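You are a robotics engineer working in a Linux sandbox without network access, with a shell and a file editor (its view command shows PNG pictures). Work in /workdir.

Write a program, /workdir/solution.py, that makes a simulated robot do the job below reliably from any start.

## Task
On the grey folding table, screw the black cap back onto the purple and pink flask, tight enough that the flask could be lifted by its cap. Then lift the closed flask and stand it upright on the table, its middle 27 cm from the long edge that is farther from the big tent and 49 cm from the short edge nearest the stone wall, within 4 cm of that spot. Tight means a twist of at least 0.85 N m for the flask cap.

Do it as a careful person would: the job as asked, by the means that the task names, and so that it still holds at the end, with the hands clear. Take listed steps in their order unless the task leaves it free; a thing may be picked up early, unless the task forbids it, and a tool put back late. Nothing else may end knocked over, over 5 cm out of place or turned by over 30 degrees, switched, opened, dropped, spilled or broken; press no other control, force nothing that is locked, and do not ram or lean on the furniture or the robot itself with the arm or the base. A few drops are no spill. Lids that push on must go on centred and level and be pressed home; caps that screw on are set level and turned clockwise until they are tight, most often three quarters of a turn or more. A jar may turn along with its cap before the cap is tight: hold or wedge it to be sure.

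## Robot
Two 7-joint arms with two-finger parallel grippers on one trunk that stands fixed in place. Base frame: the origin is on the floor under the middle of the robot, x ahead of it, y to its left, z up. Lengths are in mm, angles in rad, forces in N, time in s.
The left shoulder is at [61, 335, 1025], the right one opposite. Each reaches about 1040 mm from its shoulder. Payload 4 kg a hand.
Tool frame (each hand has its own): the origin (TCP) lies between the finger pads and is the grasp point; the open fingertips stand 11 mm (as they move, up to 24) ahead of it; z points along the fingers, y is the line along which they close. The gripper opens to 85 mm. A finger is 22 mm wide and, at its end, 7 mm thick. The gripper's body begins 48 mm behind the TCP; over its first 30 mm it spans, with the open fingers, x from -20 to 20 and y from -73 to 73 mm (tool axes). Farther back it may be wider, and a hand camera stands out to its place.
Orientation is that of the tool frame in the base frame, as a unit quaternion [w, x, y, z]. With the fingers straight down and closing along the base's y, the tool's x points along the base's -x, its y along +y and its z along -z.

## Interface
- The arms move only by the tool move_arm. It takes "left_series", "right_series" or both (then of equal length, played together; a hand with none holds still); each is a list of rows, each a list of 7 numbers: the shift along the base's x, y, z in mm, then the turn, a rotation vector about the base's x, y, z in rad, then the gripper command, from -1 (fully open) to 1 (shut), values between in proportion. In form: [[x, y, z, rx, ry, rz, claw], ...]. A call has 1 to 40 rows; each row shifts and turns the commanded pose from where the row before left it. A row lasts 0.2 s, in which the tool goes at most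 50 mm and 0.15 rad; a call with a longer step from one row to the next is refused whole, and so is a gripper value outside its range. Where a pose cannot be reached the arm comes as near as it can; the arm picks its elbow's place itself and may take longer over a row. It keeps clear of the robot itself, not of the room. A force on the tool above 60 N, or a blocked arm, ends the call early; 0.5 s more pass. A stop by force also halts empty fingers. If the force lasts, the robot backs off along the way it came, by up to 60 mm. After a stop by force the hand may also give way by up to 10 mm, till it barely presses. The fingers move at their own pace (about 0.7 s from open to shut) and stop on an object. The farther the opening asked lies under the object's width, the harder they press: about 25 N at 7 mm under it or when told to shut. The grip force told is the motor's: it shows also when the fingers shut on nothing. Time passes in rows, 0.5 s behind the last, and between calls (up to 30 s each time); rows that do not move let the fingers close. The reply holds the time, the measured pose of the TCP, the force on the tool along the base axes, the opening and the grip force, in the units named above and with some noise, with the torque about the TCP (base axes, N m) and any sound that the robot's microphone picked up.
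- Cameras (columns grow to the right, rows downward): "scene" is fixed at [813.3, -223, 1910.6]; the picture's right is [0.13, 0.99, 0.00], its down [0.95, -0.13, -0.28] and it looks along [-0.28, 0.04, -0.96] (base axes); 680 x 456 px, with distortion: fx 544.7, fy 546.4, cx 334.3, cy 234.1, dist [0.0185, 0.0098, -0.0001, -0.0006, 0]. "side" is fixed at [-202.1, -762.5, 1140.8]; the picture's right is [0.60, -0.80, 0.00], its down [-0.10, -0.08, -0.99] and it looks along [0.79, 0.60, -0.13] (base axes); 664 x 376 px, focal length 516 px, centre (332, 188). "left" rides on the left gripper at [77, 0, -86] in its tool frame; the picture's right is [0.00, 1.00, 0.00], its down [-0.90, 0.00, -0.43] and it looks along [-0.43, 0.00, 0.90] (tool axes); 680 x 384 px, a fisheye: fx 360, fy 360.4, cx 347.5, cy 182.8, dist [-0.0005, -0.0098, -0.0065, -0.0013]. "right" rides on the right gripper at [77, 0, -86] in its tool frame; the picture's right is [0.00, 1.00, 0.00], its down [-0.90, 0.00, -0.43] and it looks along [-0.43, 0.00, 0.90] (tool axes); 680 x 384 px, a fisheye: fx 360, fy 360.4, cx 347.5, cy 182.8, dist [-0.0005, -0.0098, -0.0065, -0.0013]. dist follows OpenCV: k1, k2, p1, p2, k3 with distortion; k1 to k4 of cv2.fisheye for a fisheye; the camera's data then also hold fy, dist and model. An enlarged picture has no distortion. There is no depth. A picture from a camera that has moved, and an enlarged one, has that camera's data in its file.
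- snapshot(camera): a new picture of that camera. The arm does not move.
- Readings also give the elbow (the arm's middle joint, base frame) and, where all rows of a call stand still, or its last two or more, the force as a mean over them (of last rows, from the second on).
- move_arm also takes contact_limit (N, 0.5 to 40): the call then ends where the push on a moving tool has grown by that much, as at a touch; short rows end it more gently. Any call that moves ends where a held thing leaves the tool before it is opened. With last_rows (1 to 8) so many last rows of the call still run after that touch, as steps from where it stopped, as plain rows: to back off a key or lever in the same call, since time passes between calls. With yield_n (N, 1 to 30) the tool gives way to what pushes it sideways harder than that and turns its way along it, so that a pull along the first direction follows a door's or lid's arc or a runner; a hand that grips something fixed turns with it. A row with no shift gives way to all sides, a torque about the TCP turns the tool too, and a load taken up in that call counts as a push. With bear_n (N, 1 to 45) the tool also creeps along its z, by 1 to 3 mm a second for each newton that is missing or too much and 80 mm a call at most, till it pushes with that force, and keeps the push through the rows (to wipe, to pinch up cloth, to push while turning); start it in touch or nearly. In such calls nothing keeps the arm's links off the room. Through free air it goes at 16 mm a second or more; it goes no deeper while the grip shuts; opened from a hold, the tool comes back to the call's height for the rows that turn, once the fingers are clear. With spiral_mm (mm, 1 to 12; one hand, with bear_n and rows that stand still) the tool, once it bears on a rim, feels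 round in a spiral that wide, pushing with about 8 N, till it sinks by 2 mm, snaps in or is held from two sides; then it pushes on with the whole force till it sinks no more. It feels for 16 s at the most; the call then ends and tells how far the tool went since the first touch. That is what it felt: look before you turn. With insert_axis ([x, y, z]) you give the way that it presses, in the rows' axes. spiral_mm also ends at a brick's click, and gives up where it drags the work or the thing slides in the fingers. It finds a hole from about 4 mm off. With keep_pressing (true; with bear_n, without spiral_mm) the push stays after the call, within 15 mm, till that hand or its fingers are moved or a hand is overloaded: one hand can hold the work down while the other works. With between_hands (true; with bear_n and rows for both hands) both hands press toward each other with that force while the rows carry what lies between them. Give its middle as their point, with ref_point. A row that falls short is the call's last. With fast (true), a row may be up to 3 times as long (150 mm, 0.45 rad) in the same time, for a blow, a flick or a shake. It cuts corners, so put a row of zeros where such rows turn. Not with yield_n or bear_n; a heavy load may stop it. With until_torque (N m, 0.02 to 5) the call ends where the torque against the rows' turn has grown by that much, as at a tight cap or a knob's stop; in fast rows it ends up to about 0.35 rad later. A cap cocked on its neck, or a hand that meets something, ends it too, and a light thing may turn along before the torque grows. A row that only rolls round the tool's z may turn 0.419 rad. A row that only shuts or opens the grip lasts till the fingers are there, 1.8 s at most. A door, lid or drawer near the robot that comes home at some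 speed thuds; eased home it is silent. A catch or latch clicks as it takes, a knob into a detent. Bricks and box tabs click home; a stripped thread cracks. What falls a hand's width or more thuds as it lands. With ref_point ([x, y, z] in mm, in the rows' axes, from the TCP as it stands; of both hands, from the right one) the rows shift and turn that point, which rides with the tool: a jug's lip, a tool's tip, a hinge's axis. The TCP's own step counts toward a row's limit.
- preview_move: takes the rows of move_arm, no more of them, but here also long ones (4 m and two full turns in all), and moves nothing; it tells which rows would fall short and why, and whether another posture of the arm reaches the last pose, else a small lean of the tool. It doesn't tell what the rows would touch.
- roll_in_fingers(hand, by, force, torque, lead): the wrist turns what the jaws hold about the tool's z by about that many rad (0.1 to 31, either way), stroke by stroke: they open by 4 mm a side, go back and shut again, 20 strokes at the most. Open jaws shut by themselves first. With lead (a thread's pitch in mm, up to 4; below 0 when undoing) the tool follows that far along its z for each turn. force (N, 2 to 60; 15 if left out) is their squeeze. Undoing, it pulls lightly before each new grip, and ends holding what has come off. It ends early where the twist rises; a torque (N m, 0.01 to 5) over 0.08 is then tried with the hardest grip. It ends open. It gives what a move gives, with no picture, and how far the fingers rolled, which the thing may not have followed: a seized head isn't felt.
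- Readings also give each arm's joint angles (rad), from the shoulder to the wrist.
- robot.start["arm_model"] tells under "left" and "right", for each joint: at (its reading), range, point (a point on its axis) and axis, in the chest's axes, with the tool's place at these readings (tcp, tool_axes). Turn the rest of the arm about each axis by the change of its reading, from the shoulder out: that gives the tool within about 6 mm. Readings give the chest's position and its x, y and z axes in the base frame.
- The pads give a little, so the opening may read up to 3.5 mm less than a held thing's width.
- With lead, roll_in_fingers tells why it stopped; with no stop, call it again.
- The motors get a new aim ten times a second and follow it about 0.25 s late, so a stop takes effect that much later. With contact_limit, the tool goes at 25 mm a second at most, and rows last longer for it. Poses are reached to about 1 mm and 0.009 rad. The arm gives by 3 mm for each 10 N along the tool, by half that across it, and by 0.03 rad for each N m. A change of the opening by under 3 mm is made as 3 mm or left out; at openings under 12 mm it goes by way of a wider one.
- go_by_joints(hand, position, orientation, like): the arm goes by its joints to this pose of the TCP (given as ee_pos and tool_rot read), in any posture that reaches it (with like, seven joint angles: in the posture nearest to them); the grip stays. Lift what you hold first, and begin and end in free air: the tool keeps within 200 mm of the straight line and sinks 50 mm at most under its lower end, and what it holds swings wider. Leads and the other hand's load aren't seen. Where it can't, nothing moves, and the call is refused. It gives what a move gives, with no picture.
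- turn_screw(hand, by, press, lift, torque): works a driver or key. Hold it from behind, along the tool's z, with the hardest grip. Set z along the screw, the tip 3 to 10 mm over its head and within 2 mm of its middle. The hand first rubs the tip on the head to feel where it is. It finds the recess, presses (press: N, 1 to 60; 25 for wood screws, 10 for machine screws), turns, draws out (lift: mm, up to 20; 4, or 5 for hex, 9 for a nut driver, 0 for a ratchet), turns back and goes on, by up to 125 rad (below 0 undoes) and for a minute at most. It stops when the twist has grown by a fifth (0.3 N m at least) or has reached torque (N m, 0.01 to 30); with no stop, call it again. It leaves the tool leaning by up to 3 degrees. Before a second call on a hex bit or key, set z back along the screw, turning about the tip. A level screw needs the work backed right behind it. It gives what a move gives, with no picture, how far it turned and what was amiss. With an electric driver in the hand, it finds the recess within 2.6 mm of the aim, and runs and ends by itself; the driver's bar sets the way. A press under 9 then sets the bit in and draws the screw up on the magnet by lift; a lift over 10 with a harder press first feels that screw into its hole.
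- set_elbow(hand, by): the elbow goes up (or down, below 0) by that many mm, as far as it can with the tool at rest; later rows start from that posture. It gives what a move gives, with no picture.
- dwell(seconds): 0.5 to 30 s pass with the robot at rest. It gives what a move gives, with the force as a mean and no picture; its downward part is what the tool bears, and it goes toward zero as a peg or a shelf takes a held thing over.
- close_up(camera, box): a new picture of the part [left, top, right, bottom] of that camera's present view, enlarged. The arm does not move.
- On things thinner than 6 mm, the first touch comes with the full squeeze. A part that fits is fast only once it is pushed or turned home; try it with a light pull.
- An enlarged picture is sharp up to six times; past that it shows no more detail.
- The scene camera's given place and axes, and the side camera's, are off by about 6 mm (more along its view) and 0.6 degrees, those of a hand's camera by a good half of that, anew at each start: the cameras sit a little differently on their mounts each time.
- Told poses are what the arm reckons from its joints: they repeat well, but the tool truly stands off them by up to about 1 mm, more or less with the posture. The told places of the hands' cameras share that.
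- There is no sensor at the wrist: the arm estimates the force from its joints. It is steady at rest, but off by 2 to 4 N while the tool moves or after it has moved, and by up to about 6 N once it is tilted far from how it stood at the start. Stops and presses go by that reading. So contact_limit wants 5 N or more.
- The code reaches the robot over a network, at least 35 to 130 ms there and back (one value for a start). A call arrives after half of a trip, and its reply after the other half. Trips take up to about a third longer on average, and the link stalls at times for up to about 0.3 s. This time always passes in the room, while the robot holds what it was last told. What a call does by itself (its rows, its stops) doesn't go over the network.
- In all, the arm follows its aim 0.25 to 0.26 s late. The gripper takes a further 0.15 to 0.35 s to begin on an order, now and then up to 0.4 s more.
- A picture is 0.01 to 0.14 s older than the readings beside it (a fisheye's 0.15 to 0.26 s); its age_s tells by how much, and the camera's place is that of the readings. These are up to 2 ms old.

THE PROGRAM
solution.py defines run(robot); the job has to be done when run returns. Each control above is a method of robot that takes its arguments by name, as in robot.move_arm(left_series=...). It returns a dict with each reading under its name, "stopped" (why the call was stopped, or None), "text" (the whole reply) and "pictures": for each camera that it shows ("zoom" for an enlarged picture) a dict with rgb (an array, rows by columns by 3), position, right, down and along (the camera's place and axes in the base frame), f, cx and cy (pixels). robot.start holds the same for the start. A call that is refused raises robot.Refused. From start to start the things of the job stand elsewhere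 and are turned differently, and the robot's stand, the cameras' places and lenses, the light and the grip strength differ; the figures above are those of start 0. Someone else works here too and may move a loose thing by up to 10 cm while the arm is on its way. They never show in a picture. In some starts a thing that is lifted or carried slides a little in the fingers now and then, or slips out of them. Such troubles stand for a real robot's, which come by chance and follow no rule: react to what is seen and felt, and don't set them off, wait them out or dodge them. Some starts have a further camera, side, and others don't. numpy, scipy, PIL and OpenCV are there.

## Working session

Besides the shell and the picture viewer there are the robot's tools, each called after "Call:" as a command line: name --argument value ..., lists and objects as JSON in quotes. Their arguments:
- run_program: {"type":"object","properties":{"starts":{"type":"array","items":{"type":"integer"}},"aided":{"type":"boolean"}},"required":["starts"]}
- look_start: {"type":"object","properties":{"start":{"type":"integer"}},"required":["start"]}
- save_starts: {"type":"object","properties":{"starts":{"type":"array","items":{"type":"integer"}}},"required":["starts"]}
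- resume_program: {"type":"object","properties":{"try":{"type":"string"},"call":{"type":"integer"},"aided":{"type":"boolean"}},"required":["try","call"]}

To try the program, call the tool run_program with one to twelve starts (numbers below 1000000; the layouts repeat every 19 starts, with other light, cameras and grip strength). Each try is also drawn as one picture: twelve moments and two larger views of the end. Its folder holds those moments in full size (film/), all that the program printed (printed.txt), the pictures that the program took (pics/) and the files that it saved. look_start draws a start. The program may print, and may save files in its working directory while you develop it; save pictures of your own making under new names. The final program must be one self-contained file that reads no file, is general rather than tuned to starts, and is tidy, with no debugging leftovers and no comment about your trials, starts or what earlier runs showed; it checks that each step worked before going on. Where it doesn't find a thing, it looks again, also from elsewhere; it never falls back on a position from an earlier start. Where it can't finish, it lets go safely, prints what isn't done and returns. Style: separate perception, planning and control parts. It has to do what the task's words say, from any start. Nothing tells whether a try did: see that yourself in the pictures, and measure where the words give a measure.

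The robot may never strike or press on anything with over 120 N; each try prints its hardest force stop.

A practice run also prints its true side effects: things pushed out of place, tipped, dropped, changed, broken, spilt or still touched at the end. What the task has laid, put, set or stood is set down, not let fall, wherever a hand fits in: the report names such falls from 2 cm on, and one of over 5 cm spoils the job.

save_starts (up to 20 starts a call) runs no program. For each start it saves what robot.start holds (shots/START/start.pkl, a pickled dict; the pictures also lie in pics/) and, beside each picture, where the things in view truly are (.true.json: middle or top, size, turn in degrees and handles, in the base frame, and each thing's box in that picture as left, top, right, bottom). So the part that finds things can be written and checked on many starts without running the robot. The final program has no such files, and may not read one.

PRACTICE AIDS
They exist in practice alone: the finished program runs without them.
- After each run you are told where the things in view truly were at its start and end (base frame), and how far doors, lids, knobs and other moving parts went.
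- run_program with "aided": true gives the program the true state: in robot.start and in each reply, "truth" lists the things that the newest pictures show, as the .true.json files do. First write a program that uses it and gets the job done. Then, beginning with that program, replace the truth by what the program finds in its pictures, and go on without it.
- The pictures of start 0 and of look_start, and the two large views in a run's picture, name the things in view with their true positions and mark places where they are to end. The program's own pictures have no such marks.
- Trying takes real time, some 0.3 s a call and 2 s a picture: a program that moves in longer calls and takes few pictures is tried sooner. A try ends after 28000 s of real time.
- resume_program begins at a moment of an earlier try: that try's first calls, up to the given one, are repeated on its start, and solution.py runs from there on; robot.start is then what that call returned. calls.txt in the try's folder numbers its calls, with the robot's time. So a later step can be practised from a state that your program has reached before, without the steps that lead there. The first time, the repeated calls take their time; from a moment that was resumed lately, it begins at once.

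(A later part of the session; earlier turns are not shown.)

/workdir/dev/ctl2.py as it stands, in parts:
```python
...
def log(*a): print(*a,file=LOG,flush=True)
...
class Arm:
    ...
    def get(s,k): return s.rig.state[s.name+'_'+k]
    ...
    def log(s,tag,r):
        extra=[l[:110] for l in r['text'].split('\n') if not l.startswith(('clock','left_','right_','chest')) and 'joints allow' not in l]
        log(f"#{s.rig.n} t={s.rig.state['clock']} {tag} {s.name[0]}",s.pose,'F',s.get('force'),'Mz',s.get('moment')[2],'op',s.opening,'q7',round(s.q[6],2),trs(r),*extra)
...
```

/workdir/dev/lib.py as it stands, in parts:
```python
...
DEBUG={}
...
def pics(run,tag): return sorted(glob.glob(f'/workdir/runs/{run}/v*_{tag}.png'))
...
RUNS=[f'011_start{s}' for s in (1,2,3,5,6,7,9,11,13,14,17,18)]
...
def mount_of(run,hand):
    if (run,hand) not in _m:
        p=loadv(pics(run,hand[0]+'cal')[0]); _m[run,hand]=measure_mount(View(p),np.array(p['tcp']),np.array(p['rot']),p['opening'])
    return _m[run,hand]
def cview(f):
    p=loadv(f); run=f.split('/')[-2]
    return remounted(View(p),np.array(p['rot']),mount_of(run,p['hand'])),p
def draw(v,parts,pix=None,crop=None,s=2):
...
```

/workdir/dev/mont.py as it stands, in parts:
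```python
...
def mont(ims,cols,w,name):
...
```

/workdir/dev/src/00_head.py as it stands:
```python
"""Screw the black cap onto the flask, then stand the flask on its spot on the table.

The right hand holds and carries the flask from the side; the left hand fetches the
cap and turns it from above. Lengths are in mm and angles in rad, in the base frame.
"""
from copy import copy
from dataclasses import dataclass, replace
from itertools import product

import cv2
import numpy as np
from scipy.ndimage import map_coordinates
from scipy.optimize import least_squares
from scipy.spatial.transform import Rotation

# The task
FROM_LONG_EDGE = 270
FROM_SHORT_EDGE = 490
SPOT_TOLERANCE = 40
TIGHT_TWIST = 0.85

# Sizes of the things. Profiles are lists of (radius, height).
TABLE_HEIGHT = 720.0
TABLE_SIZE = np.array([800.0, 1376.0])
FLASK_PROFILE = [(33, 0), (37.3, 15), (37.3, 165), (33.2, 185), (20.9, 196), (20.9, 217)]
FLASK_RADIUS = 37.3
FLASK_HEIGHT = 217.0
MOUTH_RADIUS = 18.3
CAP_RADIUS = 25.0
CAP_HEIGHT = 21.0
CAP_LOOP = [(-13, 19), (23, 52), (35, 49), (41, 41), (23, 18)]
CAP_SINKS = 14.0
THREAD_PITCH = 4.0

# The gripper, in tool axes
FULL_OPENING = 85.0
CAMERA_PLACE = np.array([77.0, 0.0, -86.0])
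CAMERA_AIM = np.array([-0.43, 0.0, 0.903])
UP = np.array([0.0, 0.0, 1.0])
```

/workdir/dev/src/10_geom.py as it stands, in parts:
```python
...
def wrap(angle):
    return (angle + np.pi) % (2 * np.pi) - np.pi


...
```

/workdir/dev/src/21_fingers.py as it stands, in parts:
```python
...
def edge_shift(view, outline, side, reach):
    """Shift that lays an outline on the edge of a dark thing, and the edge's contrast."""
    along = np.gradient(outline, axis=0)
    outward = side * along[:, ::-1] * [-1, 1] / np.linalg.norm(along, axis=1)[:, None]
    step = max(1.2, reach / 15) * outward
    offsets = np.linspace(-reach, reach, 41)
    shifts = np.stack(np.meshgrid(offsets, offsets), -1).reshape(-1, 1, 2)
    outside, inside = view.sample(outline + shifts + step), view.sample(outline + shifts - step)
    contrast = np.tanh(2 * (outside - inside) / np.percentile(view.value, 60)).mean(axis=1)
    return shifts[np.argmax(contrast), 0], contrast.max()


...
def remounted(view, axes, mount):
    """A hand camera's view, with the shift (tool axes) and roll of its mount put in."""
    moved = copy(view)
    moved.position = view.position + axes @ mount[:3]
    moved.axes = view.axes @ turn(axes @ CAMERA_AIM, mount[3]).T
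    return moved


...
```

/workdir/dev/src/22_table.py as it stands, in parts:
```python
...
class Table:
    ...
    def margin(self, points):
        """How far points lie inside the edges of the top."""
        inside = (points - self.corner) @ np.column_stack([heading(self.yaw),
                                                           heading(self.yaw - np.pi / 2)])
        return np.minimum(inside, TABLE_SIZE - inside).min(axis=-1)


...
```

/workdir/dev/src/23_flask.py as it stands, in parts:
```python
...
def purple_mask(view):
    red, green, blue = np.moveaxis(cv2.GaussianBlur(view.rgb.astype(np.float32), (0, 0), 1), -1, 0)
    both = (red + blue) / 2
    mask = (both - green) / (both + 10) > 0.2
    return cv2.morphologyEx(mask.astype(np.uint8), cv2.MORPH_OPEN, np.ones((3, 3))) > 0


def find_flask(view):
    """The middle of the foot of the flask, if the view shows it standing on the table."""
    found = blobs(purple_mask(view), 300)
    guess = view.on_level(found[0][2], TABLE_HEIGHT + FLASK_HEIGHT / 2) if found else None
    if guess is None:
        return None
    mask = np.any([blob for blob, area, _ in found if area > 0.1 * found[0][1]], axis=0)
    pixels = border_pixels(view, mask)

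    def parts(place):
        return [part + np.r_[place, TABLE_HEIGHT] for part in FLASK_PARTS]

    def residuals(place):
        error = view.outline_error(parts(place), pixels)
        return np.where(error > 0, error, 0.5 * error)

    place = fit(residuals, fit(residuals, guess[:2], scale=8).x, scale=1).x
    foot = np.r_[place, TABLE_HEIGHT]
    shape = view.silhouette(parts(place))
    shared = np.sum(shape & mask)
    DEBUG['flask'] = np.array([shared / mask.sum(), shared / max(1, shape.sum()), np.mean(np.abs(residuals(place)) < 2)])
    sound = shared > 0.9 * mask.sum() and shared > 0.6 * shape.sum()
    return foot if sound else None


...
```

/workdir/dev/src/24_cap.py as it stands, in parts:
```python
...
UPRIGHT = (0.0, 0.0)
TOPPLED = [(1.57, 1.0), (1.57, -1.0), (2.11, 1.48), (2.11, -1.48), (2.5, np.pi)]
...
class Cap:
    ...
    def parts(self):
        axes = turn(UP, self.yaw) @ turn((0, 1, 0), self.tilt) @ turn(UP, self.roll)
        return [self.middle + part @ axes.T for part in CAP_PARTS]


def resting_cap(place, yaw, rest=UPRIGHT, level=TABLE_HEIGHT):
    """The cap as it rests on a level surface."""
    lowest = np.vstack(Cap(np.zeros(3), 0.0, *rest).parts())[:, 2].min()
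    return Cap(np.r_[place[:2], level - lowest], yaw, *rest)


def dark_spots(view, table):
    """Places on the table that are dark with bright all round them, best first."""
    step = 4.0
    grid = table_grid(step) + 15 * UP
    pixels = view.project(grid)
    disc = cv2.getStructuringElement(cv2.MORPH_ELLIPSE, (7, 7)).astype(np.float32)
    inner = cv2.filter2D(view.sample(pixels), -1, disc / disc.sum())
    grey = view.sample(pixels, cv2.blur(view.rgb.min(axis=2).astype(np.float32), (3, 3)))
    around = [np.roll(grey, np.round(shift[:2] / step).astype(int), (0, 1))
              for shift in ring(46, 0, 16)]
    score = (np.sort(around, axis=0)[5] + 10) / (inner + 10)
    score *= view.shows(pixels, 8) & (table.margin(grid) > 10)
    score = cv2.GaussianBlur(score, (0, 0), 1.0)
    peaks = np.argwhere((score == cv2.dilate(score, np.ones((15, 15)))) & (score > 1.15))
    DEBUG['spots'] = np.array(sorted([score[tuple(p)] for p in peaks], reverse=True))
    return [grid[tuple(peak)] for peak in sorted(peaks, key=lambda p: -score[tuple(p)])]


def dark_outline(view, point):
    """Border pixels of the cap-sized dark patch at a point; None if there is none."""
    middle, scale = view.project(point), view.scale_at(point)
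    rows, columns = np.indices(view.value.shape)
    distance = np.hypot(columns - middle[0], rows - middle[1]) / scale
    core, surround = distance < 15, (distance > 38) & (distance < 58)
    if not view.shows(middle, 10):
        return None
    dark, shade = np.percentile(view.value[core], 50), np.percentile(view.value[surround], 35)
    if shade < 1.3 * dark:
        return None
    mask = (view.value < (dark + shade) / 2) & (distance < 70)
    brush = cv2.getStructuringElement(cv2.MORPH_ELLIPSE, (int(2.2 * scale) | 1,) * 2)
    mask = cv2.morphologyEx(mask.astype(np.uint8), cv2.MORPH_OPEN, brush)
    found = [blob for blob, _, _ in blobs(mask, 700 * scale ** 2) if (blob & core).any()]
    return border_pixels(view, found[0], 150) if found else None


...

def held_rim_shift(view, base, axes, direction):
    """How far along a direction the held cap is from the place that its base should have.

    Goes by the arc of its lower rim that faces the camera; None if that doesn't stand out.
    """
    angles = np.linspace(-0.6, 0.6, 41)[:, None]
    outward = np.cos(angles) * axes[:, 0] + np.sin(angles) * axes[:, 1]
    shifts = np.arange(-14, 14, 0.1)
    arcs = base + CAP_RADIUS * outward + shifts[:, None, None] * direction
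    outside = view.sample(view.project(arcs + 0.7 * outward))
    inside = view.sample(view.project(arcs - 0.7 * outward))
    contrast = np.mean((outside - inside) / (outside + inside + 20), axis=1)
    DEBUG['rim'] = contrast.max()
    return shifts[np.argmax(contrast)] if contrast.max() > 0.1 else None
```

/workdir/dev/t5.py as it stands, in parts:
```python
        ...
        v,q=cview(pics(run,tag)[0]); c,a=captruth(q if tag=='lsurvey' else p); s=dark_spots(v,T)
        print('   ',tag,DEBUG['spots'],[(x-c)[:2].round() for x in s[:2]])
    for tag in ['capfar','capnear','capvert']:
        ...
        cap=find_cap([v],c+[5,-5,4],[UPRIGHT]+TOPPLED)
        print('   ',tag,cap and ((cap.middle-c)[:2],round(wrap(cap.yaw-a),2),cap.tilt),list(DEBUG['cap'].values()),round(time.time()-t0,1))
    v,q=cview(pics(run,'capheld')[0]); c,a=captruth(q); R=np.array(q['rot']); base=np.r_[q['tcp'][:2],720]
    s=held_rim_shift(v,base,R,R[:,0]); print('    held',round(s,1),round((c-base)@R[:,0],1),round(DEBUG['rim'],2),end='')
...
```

View /workdir/dev/m.png

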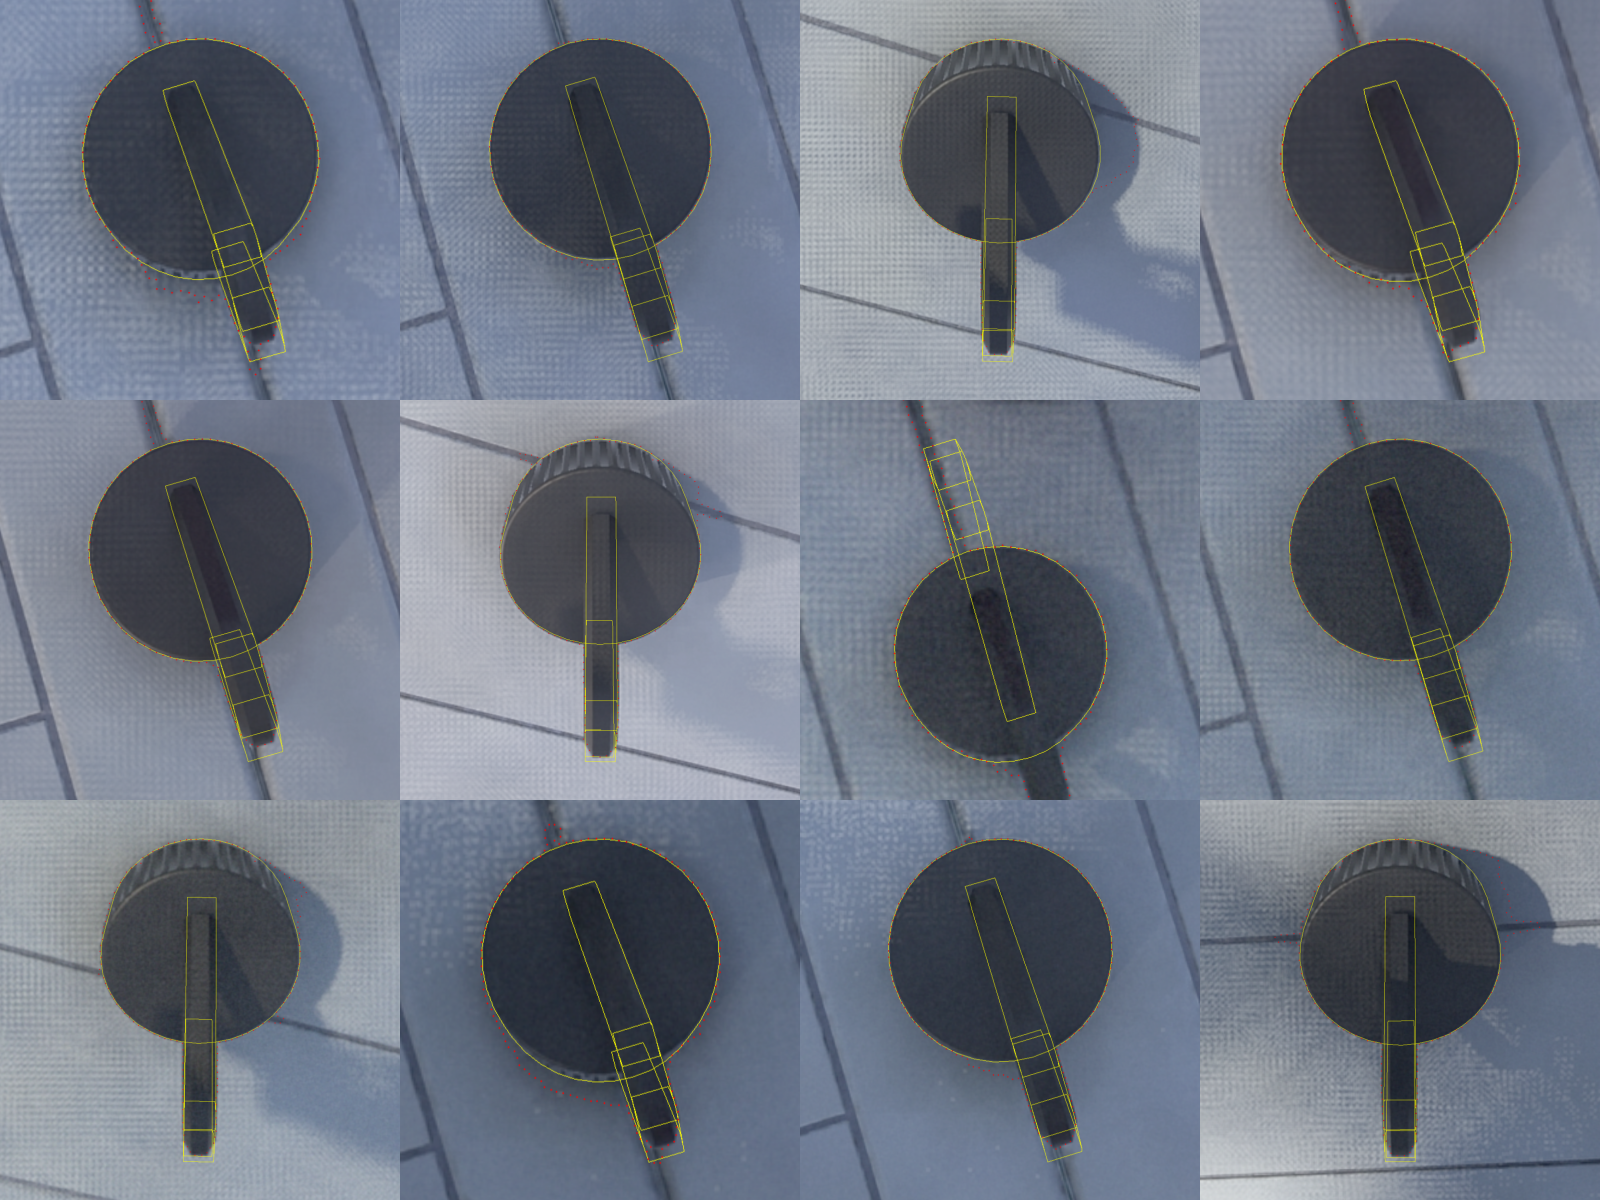

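```bash
cd /workdir/dev/src; cat > 20_view.py <<'E'
# ======================================================================================
# Perception
# ======================================================================================

class View:
    """One picture with its camera model."""

    def __init__(self, picture):
        self.rgb = picture["rgb"]
        self.position = np.array(picture["position"], float)
        self.axes = np.array([picture[k] for k in ("right", "down", "along")], float)
        self.focal = np.array([picture["f"], picture.get("fy", picture["f"])], float)
        self.centre = np.array([picture["cx"], picture["cy"]], float)
        self.fisheye = picture.get("model") == "fisheye"
        self.dist = np.array(picture.get("dist", np.zeros(5)), float)
        self.value = cv2.GaussianBlur(self.rgb.max(axis=2).astype(np.float32), (0, 0), 0.8)
        self.size = np.array(self.value.shape[::-1])
        self.hidden = np.zeros(self.value.shape, bool)

    def project(self, points):
        x, y, z = np.moveaxis((points - self.position) @ self.axes.T, -1, 0)
        across = np.hypot(x, y) + 1e-9
        if self.fisheye:
            radius, terms = np.minimum(np.arctan2(across, z), 1.4), self.dist
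        else:
            radius, terms = across / np.maximum(z, 0.3 * across), self.dist[[0, 1, 4]]
        radius = radius * np.polyval([*terms[::-1], 1.0], radius ** 2)
        return np.stack([x, y], -1) * (radius / across)[..., None] * self.focal + self.centre

    def on_level(self, pixel, height):
        """Where the ray through a pixel meets a level plane; None if it doesn't."""
        point = ((np.asarray(pixel, float) - self.centre) / self.focal).reshape(1, 1, 2)
        undistort = cv2.fisheye.undistortPoints if self.fisheye else cv2.undistortPoints
        ray = np.r_[undistort(point, np.eye(3), self.dist).ravel(), 1.0] @ self.axes
        reach = (height - self.position[2]) / (ray[2] or 1e-9)
        return self.position + reach * ray if reach > 0 else None

    def scale_at(self, point):
        """Pixels to the millimetre at a point."""
        return self.focal[0] / np.linalg.norm(point - self.position)

    def sample(self, pixels, image=None):
        image = self.value if image is None else image
        return map_coordinates(image, [pixels[..., 1], pixels[..., 0]], order=1, mode="nearest")

    def pick(self, pixels, image):
        """Like sample, but from the nearest pixel."""
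        index = np.clip(np.rint(pixels).astype(int), 0, self.size - 1)
        return image[index[..., 1], index[..., 0]]

    def shows(self, pixels, margin=3):
        inside = np.all((pixels >= margin) & (pixels < self.size - margin), axis=-1)
        return inside & ~self.pick(pixels, self.hidden)

    def edges(self, blur):
        """For each pixel a vector toward the brighter side, near unit length on sharp edges."""
        smooth = cv2.GaussianBlur(np.log(self.value + 10), (0, 0), blur)
        slope = np.stack(np.gradient(smooth)[::-1], -1) * (blur + 0.8)
        return slope / (np.linalg.norm(slope, axis=-1, keepdims=True) + 0.1)

    def hulls(self, parts):
        """Outlines in the picture of the convex parts of a thing."""
        return [cv2.convexHull(self.project(part).astype(np.float32))[:, 0] for part in parts]

    def silhouette(self, parts):
        mask = np.zeros(self.value.shape, np.uint8)
        for hull in self.hulls(parts):
            cv2.fillConvexPoly(mask, np.round(hull).astype(np.int32), 1)
        return mask > 0

    def outline(self, parts, spacing):
        """Evenly spaced pixels on a thing's outline, and the outward normals there."""
        hulls = self.hulls(parts)
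        pixels, normals = [], []
        for hull in hulls:
            sides = np.roll(hull, -1, axis=0) - hull
            lengths = np.linalg.norm(sides, axis=1) + 1e-9
            ends = np.cumsum(lengths)
            steps = np.arange(0, ends[-1] - 1e-3, spacing)
            side = np.searchsorted(ends, steps)
            along = sides[side] / lengths[side, None]
            pixels.append(hull[side] + along * (steps - (ends - lengths)[side])[:, None])
            normals.append(along[:, ::-1] * [1, -1])
        pixels, normals = np.vstack(pixels), np.vstack(normals)
        outer = outside_distance(hulls, pixels) > -0.05
        return pixels[outer], normals[outer]


def outside_distance(hulls, pixels):
    """Signed distances of pixels from the outline of some convex polygons, positive outside."""
    distance = np.full(len(pixels), np.inf)
    for hull in hulls:
        sides = np.roll(hull, -1, axis=0) - hull
        normals = sides[:, ::-1] * [1, -1] / (np.linalg.norm(sides, axis=1)[:, None] + 1e-9)
        distance = np.minimum(distance, (pixels @ normals.T - np.sum(hull * normals, 1)).max(1))
    return distance


def blobs(mask, least_area):
    """The connected parts of a mask, largest first, as (mask, area, middle pixel)."""
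    count, labels, stats, middles = cv2.connectedComponentsWithStats(mask.astype(np.uint8))
    areas = stats[:, cv2.CC_STAT_AREA]
    order = sorted(range(1, count), key=lambda k: -areas[k])
    return [(labels == k, areas[k], middles[k]) for k in order if areas[k] >= least_area]


def border_pixels(view, mask, most=240):
    """Points on the outer border of a mask, where the view shows it."""
    fine = cv2.resize(mask.astype(np.uint8) * 255, None, fx=2, fy=2) > 127
    contours, _ = cv2.findContours(fine.astype(np.uint8), cv2.RETR_EXTERNAL,
                                   cv2.CHAIN_APPROX_NONE)
    pixels = np.vstack(contours)[:, 0] / 2.0 - 0.25
    pixels = pixels[view.shows(pixels)]
    return pixels[::len(pixels) // most + 1]


def square_of_shifts(reach, count):
    offsets = np.linspace(-reach, reach, count)
    return np.stack(np.meshgrid(offsets, offsets), -1).reshape(-1, 1, 2)


E
python - <<'E'
s=open('21_fingers.py').read()
s=s.replace("""    offsets = np.linspace(-reach, reach, 41)
    shifts = np.stack(np.meshgrid(offsets, offsets), -1).reshape(-1, 1, 2)
""","""    shifts = square_of_shifts(reach, 41)
""")
s+='''def hand_view(picture, tcp, axes, opening, mount):
    """The view of a hand's camera, with its mount put right and its own fingers marked."""
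    view = remounted(View(picture), axes, mount)
    inner = opening / 2
    sections = [(13, inner - 2, inner + 9, 13), (15, inner - 2, inner + 20, -20),
                (22, inner - 14, inner + 30, -40)]
    finger = np.array([(sign * x, y, z) for x, *ys, z in sections for y in ys for sign in (-1, 1)])
    view.hidden = view.silhouette([tcp + (finger * [1, side, 1]) @ axes.T for side in (-1, 1)])
    return view


'''
open('21_fingers.py','w').write(s)
s=open('23_flask.py').read()
s=s.replace("view.outline_error(parts(place), pixels)","outside_distance(view.hulls(parts(place)), pixels)")
s=s.replace("""    shape = view.silhouette(parts(place))
""","""    shape, mask = view.silhouette(parts(place)) & ~view.hidden, mask & ~view.hidden
""")
s=s.replace("""    pixels = border_pixels(view, mask)
""","""    pixels = border_pixels(view, mask)
    if len(pixels) < 60:
        return None
""")
open('23_flask.py','w').write(s)
s=open('24_cap.py').read()
a=s.index('def dark_outline'); b=s.index('def held_rim_shift')
s=s[:a]+'''def match_outline(view, edges, cap):
    """Best shift of a cap's outline onto the edges, and the length of outline that it gains."""
    scale = view.scale_at(cap.middle)
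    pixels, normals = view.outline(cap.parts(), 3 * scale)
    shifts = square_of_shifts(24 * scale, 33)
    support = np.einsum("spk,pk->sp", view.pick(pixels + shifts, edges), normals)
    gain = np.sum(support - 0.3, axis=1)
    return shifts[np.argmax(gain), 0], gain.max()


def polish_cap(view, cap):
    """Lays a cap closely on the edges; gives it with the mean support of its outline."""
    scale = view.scale_at(cap.middle)
    edges = view.edges(0.6 * scale)

    def moved(x):
        return replace(cap, middle=cap.middle + [x[0], x[1], 0], yaw=cap.yaw + x[2] / 30)

    def support(x):
        pixels, normals = view.outline(moved(x).parts(), scale)
        return sum(view.sample(pixels, edges[..., k]) * normals[:, k] for k in (0, 1))

    simplex = np.vstack([np.zeros(3), 1.5 * np.eye(3)])
    best = minimize(lambda x: -np.sum(support(x) - 0.3), simplex[0], method="Nelder-Mead",
                    options={"initial_simplex": simplex, "xatol": 0.1, "fatol": 1.0}).x
    return moved(best), float(np.mean(support(best)))


def find_cap(views, point, rests, level=TABLE_HEIGHT):
    """The cap near a point in the resting pose that fits best; None if none fits."""
    views = [view for view in views if view.shows(view.project(point))]
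    fields = [view.edges(1.3 * view.scale_at(point)) for view in views]
    if not views:
        return None
    caps = [resting_cap(point, yaw, rest, level)
            for rest in rests for yaw in np.linspace(-np.pi, np.pi, 36, endpoint=False)]
    matches = [[match_outline(*seen, cap) for seen in zip(views, fields)] for cap in caps]
    cap, match = max(zip(caps, matches), key=lambda pair: sum(gain for _, gain in pair[1]))
    DEBUG['gains'] = np.array([sum(g for _, g in m) for m in matches]).reshape(len(rests), -1).max(1)
    view, (shift, _) = max(zip(views, match), key=lambda pair: pair[1][1])
    middle = view.on_level(view.project(cap.middle) + shift, cap.middle[2])
    if middle is None:
        return None
    cap, support = polish_cap(view, replace(cap, middle=middle))
    DEBUG['support'] = round(support, 2)
    return cap if support > 0.4 else None


'''+s[b:]
s=s.replace("""    score *= view.shows(pixels, 8) & (table.margin(grid) > 10)
""","""    flask = cv2.morphologyEx(purple_mask(view).astype(np.uint8), cv2.MORPH_CLOSE, np.ones((3, 3)))
    for blob, _, _ in blobs(flask, 300):
        cv2.fillConvexPoly(flask, cv2.convexHull(cv2.findNonZero(blob.astype(np.uint8))), 1)
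    score *= view.shows(pixels, 8) & (table.margin(grid) > 10) & (view.pick(pixels, flask) == 0)
""").replace("cv2.morphologyEx(purple_mask(view).astype(np.uint8), cv2.MORPH_CLOSE, np.ones((3, 3)))","purple_mask(view).astype(np.uint8)")
open('24_cap.py','w').write(s)
s=open('00_head.py').read()
s=s.replace("import least_squares","import least_squares, minimize").replace("(35, 49), (41, 41)","(34, 48), (39.5, 41)")
open('00_head.py','w').write(s)
s=open('../lib.py').read()
s=s.replace("return remounted(View(p),np.array(p['rot']),mount_of(run,p['hand'])),p","return hand_view(p,np.array(p['tcp']),np.array(p['rot']),p['opening'],mount_of(run,p['hand'])),p")
open('../lib.py','w').write(s)
s=open('../t5.py').read()
s=s.replace("list(DEBUG['cap'].values())","DEBUG['gains'].round(),DEBUG['support']")
s=s[:s.index("    v,q=cview(pics(run,'capheld')")]
s=s.replace("print('   ',tag,DEBUG['spots'],[(x-c)[:2].round() for x in s[:2]])","""print('   ',tag,DEBUG['spots'][:3],end=' ')
        for x in s[:3]:
            cap=find_cap([v],x,[UPRIGHT]+TOPPLED); print((x-c)[:2].round(),DEBUG['support'],cap and (cap.tilt,float(round(wrap(cap.yaw-a),1))),end=' | ')
        print()""")
open('../t5.py','w').write(s)
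E
cd ..; python t5.py; python - <<'E'
from lib import *
from mont import mont
ims=[]
for run in RUNS[:2]:
  for tag in ['lready','capnear','capheld']:
    v,q=cview(pics(run,tag)[-1]); im=v.rgb[:,:,::-1].copy(); im[v.hidden,2]+=60; ims.append(im)
mont(ims,3,500,'m.png')
E
```

```text
011_start1
    lready [1.91] [-8. -4.] 0.69 (0.0, -0.0) | 
    rready [2.44 1.23] [ -8. -16.] 0.7 (0.0, 0.0) | [-124.  260.] 0.59 (0.0, 1.3) | 
    lsurvey [2.53] [-1. -6.] 0.64 (0.0, 0.0) | 
    capfar (array([-0.6 , -2.46]), np.float64(-0.02), 0.0) [29. -1. -2.  7.  8. 20.] 0.64 1.0
    capnear (array([-1.13, -2.31]), np.float64(-0.01), 0.0) [34. -3. -2.  5.  6. 18.] 0.71 1.1
    capvert (array([ 1.04, -1.35]), np.float64(0.04), 0.0) [35.  6.  7. 11. 11. 17.] 0.69 1.2
011_start2
    lready [2.62 1.9  1.21] [ 118. -532.] 0.5 (0.0, -1.1) | [-2.  0.] 0.7 (0.0, -0.0) | [386. 600.] 0.19 None | 
    rready [1.68] [-2.  4.] 0.68 (0.0, 0.0) | 
    lsurvey [2.39] [ 2. -8.] 0.69 (0.0, 0.0) | 
    capfar (array([ 0.23, -0.42]), np.float64(-0.01), 0.0) [30. -2. -3.  8.  7. 22.] 0.67 0.8
    capnear (array([-0.07, -0.39]), np.float64(-0.0), 0.0) [34. -3. -3.  7.  5. 20.] 0.73 0.8
    capvert (array([ 0.75, -0.07]), np.float64(0.0), 0.0) [37.  6.  7. 15. 14. 20.] 0.74 0.9
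011_start3
    lready [2.08 2.  ] [-110. -346.] 0.68 (0.0, -0.9) | [ 2. -2.] 0.67 (0.0, -0.7) | 
    rready [2.01] [-10.  -6.] 0.72 (0.0, 0.1) | 
    lsurvey [2.6] [-6. -8.] 0.67 (0.0, -0.0) | 
    capfar (array([-1.41, -0.81]), np.float64(-0.01), 0.0) [30. -1. -3.  8.  8. 20.] 0.64 0.9
    capnear (array([-1.52, -0.41]), np.float64(-0.01), 0.0) [33. -4. -4.  6.  7. 17.] 0.71 0.9
    capvert (array([-0.69,  0.07]), np.float64(0.04), 0.0) [37.  8.  7. 12. 11. 20.] 0.68 0.8
011_start5
    lready [1.91 1.27 1.24] [-6.  2.] 0.68 (0.0, -0.0) | [138. 214.] 0.17 None | [238. 334.] 0.21 None | 
    rready [3.97 2.01 1.5 ] [154.  86.] 0.59 (0.0, 1.2) | [-10.  -2.] 0.69 (0.0, 0.0) | [-134.  674.] 0.46 (2.11, -1.0) | 
    lsurvey [2.83 1.31 1.26] [2. 1.] 0.67 (0.0, 0.0) | [ 14. 153.] 0.17 None | [274.  77.] 0.2 None | 
    capfar (array([0.97, 0.66]), np.float64(-0.0), 0.0) [31. -0. -2.  9.  8. 21.] 0.67 0.8
    capnear (array([0.32, 0.53]), np.float64(-0.0), 0.0) [35. -3. -3.  8.  6. 21.] 0.74 0.9
    capvert (array([0.03, 0.86]), np.float64(0.0), 0.0) [33.  9.  8. 14. 14. 21.] 0.7 0.9
011_start6
    lready [2.29] [-2. -2.] 0.67 (0.0, -0.0) | 
    rready [2.53] [ 6. 14.] 0.67 (0.0, 0.0) | 
    lsurvey [2.53] [ 2. -4.] 0.67 (0.0, 0.0) | 
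    capfar (array([-0.76, -1.17]), np.float64(-0.01), 0.0) [30. -1. -2.  8.  9. 20.] 0.66 0.8
    capnear (array([-1.08, -0.74]), np.float64(-0.01), 0.0) [34. -3. -4.  5.  8. 17.] 0.71 0.8
    capvert (array([ 0.58, -0.01]), np.float64(-0.0), 0.0) [33.  6.  7. 12. 11. 18.] 0.69 0.8
011_start7
    lready [1.86 1.21 1.21] [-2. -2.] 0.69 (0.0, -0.0) | [386. 586.] 0.16 None | [-26. 394.] 0.14 None | 
    rready [5.83 2.2  1.36] [-130.  266.] 0.47 (2.5, -2.4) | [-2. 10.] 0.69 (0.0, 0.0) | [-134.  670.] 0.52 (1.57, 2.5) | 
    lsurvey [2.49 1.16] [-4. -3.] 0.65 (0.0, -0.0) | [ -0. 177.] 0.17 None | 
    capfar (array([ 0.66, -0.91]), np.float64(-0.02), 0.0) [29. -1. -3.  8.  8. 22.] 0.65 0.8
    capnear (array([-0.35, -0.47]), np.float64(-0.02), 0.0) [34. -3. -3.  7.  6. 20.] 0.72 0.8
    capvert (array([1.02, 0.58]), np.float64(0.01), 0.0) [33.  4.  6. 12. 13. 18.] 0.71 0.8
011_start9
    lready [2.19 1.27 1.25] [-6. -2.] 0.66 (0.0, -0.0) | [374. 594.] 0.24 None | [130. 214.] 0.15 None | 
    rready [2.62 1.5  1.29] [-34. 118.] 0.65 (0.0, 0.7) | [-150.  670.] 0.46 (2.5, 3.0) | [ 14. -14.] 0.41 (1.57, 2.8) | 
    lsurvey [2.19 1.24 1.24] [-12.   0.] 0.66 (0.0, -0.0) | [252. 196.] 0.17 None | [156.  84.] 0.16 None | 
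    capfar (array([-1.  ,  0.37]), np.float64(-0.0), 0.0) [30. -2. -3.  6.  6. 16.] 0.66 0.8
    capnear (array([-0.81,  0.47]), np.float64(0.0), 0.0) [34. -4. -2.  3.  5. 16.] 0.71 0.9
    capvert (array([-0.35,  0.11]), np.float64(0.0), 0.0) [32.  7.  7. 12. 12. 16.] 0.69 1.0
011_start11
    lready [2.43 1.18] [-2.  0.] 0.71 (0.0, -0.0) | [ 326. -212.] 0.54 (1.57, 2.6) | 
    rready [2.22 1.38] [ 2. 16.] 0.69 (0.0, 0.0) | [362. 196.] 0.45 (0.0, 0.6) | 
    lsurvey [2.65 1.94] [-2. -4.] 0.68 (0.0, 0.0) | [ 322. -640.] 0.43 (1.57, 1.5) | 
    capfar (array([-1.08,  0.05]), np.float64(-0.01), 0.0) [30. -1. -3.  8.  9. 20.] 0.68 0.8
    capnear (array([-1.01, -0.09]), np.float64(-0.01), 0.0) [34. -4. -3.  7.  8. 19.] 0.73 0.8
    capvert (array([-1.13, -0.47]), np.float64(-0.0), 0.0) [36.  5.  7. 12. 12. 21.] 0.72 0.8
011_start13
    lready [1.91 1.27 1.25] [-10.   6.] 0.68 (0.0, -0.0) | [374. 590.] 0.19 None | [130. 210.] 0.18 None | 
    rready [2.43 1.3  1.26] [10. 14.] 0.68 (0.0, 0.0) | [146. 202.] 0.2 None | [250. 330.] 0.29 None | 
    lsurvey [2.77 1.3  1.27] [-2. -5.] 0.68 (0.0, 0.0) | [270.  79.] 0.22 None | [ 10. 147.] 0.18 None | 
    capfar (array([-0.15, -0.18]), np.float64(-0.0), 0.0) [29. -1. -3.  9.  8. 21.] 0.67 0.8
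    capnear (array([ 0.17, -0.07]), np.float64(0.0), 0.0) [33. -3. -2.  7.  5. 21.] 0.72 0.9
    capvert (array([-0.51, -0.12]), np.float64(0.02), 0.0) [36.  8.  9. 14. 16. 23.] 0.7 0.9
011_start14
    lready [2.22 1.55] [-12.  -2.] 0.7 (0.0, -0.0) | [ 340. -202.] 0.62 (0.0, -0.7) | 
    rready [2.23 1.68] [-12. -14.] 0.74 (0.0, 0.1) | [356. 198.] 0.48 (2.5, -1.7) | 
    lsurvey [2.99 2.64] [ 395. -689.] 0.45 (2.11, 1.8) | [ 3. -5.] 0.64 (0.0, 0.0) | 
    capfar (array([-0.03, -0.83]), np.float64(-0.01), 0.0) [30.  1. -0.  8.  8. 21.] 0.66 0.9
    capnear (array([-0.31, -0.66]), np.float64(-0.01), 0.0) [34. -3. -1.  7.  7. 19.] 0.71 0.9
    capvert (array([ 0.25, -0.65]), np.float64(-0.02), 0.0) [35.  6.  8. 12. 12. 21.] 0.73 1.0
011_start17
    lready [2.01] [-8.  0.] 0.69 (0.0, 0.0) | 
    rready [2.35 1.75] [-12.  -8.] 0.68 (1.57, -2.1) | [-120.  184.] 0.57 (0.0, 0.7) | 
    lsurvey [2.54] [-4. -4.] 0.65 (0.0, -0.0) | 
    capfar (array([-0.04, -0.36]), np.float64(-0.01), 0.0) [30. -1. -2.  8.  8. 22.] 0.67 0.9
    capnear (array([-0.31, -0.44]), np.float64(-0.01), 0.0) [35. -3. -2.  7.  7. 19.] 0.72 0.9
    capvert (array([-0.06,  0.36]), np.float64(-0.02), 0.0) [38.  7.  7. 13. 13. 21.] 0.73 1.0
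011_start18
    lready [2.07 1.27 1.25] [-6.  0.] 0.68 (0.0, -0.0) | [134. 212.] 0.17 None | [-30. 392.] 0.19 None | 
    rready [1.15] [14. -4.] 0.38 None | 
    lsurvey [2.64 1.28 1.28] [ 3. -9.] 0.67 (0.0, 0.0) | [275.  31.] 0.2 None | [15. 95.] 0.19 None | 
    capfar (array([-0.81, -1.41]), np.float64(-0.01), 0.0) [29. -1. -4.  8.  7. 20.] 0.67 0.8
    capnear (array([-0.95, -0.97]), np.float64(-0.02), 0.0) [34. -3. -3.  8.  8. 19.] 0.73 0.8
    capvert (array([-1.02, -0.67]), np.float64(-0.0), 0.0) [39.  8.  9. 14. 14. 19.] 0.75 0.8
```

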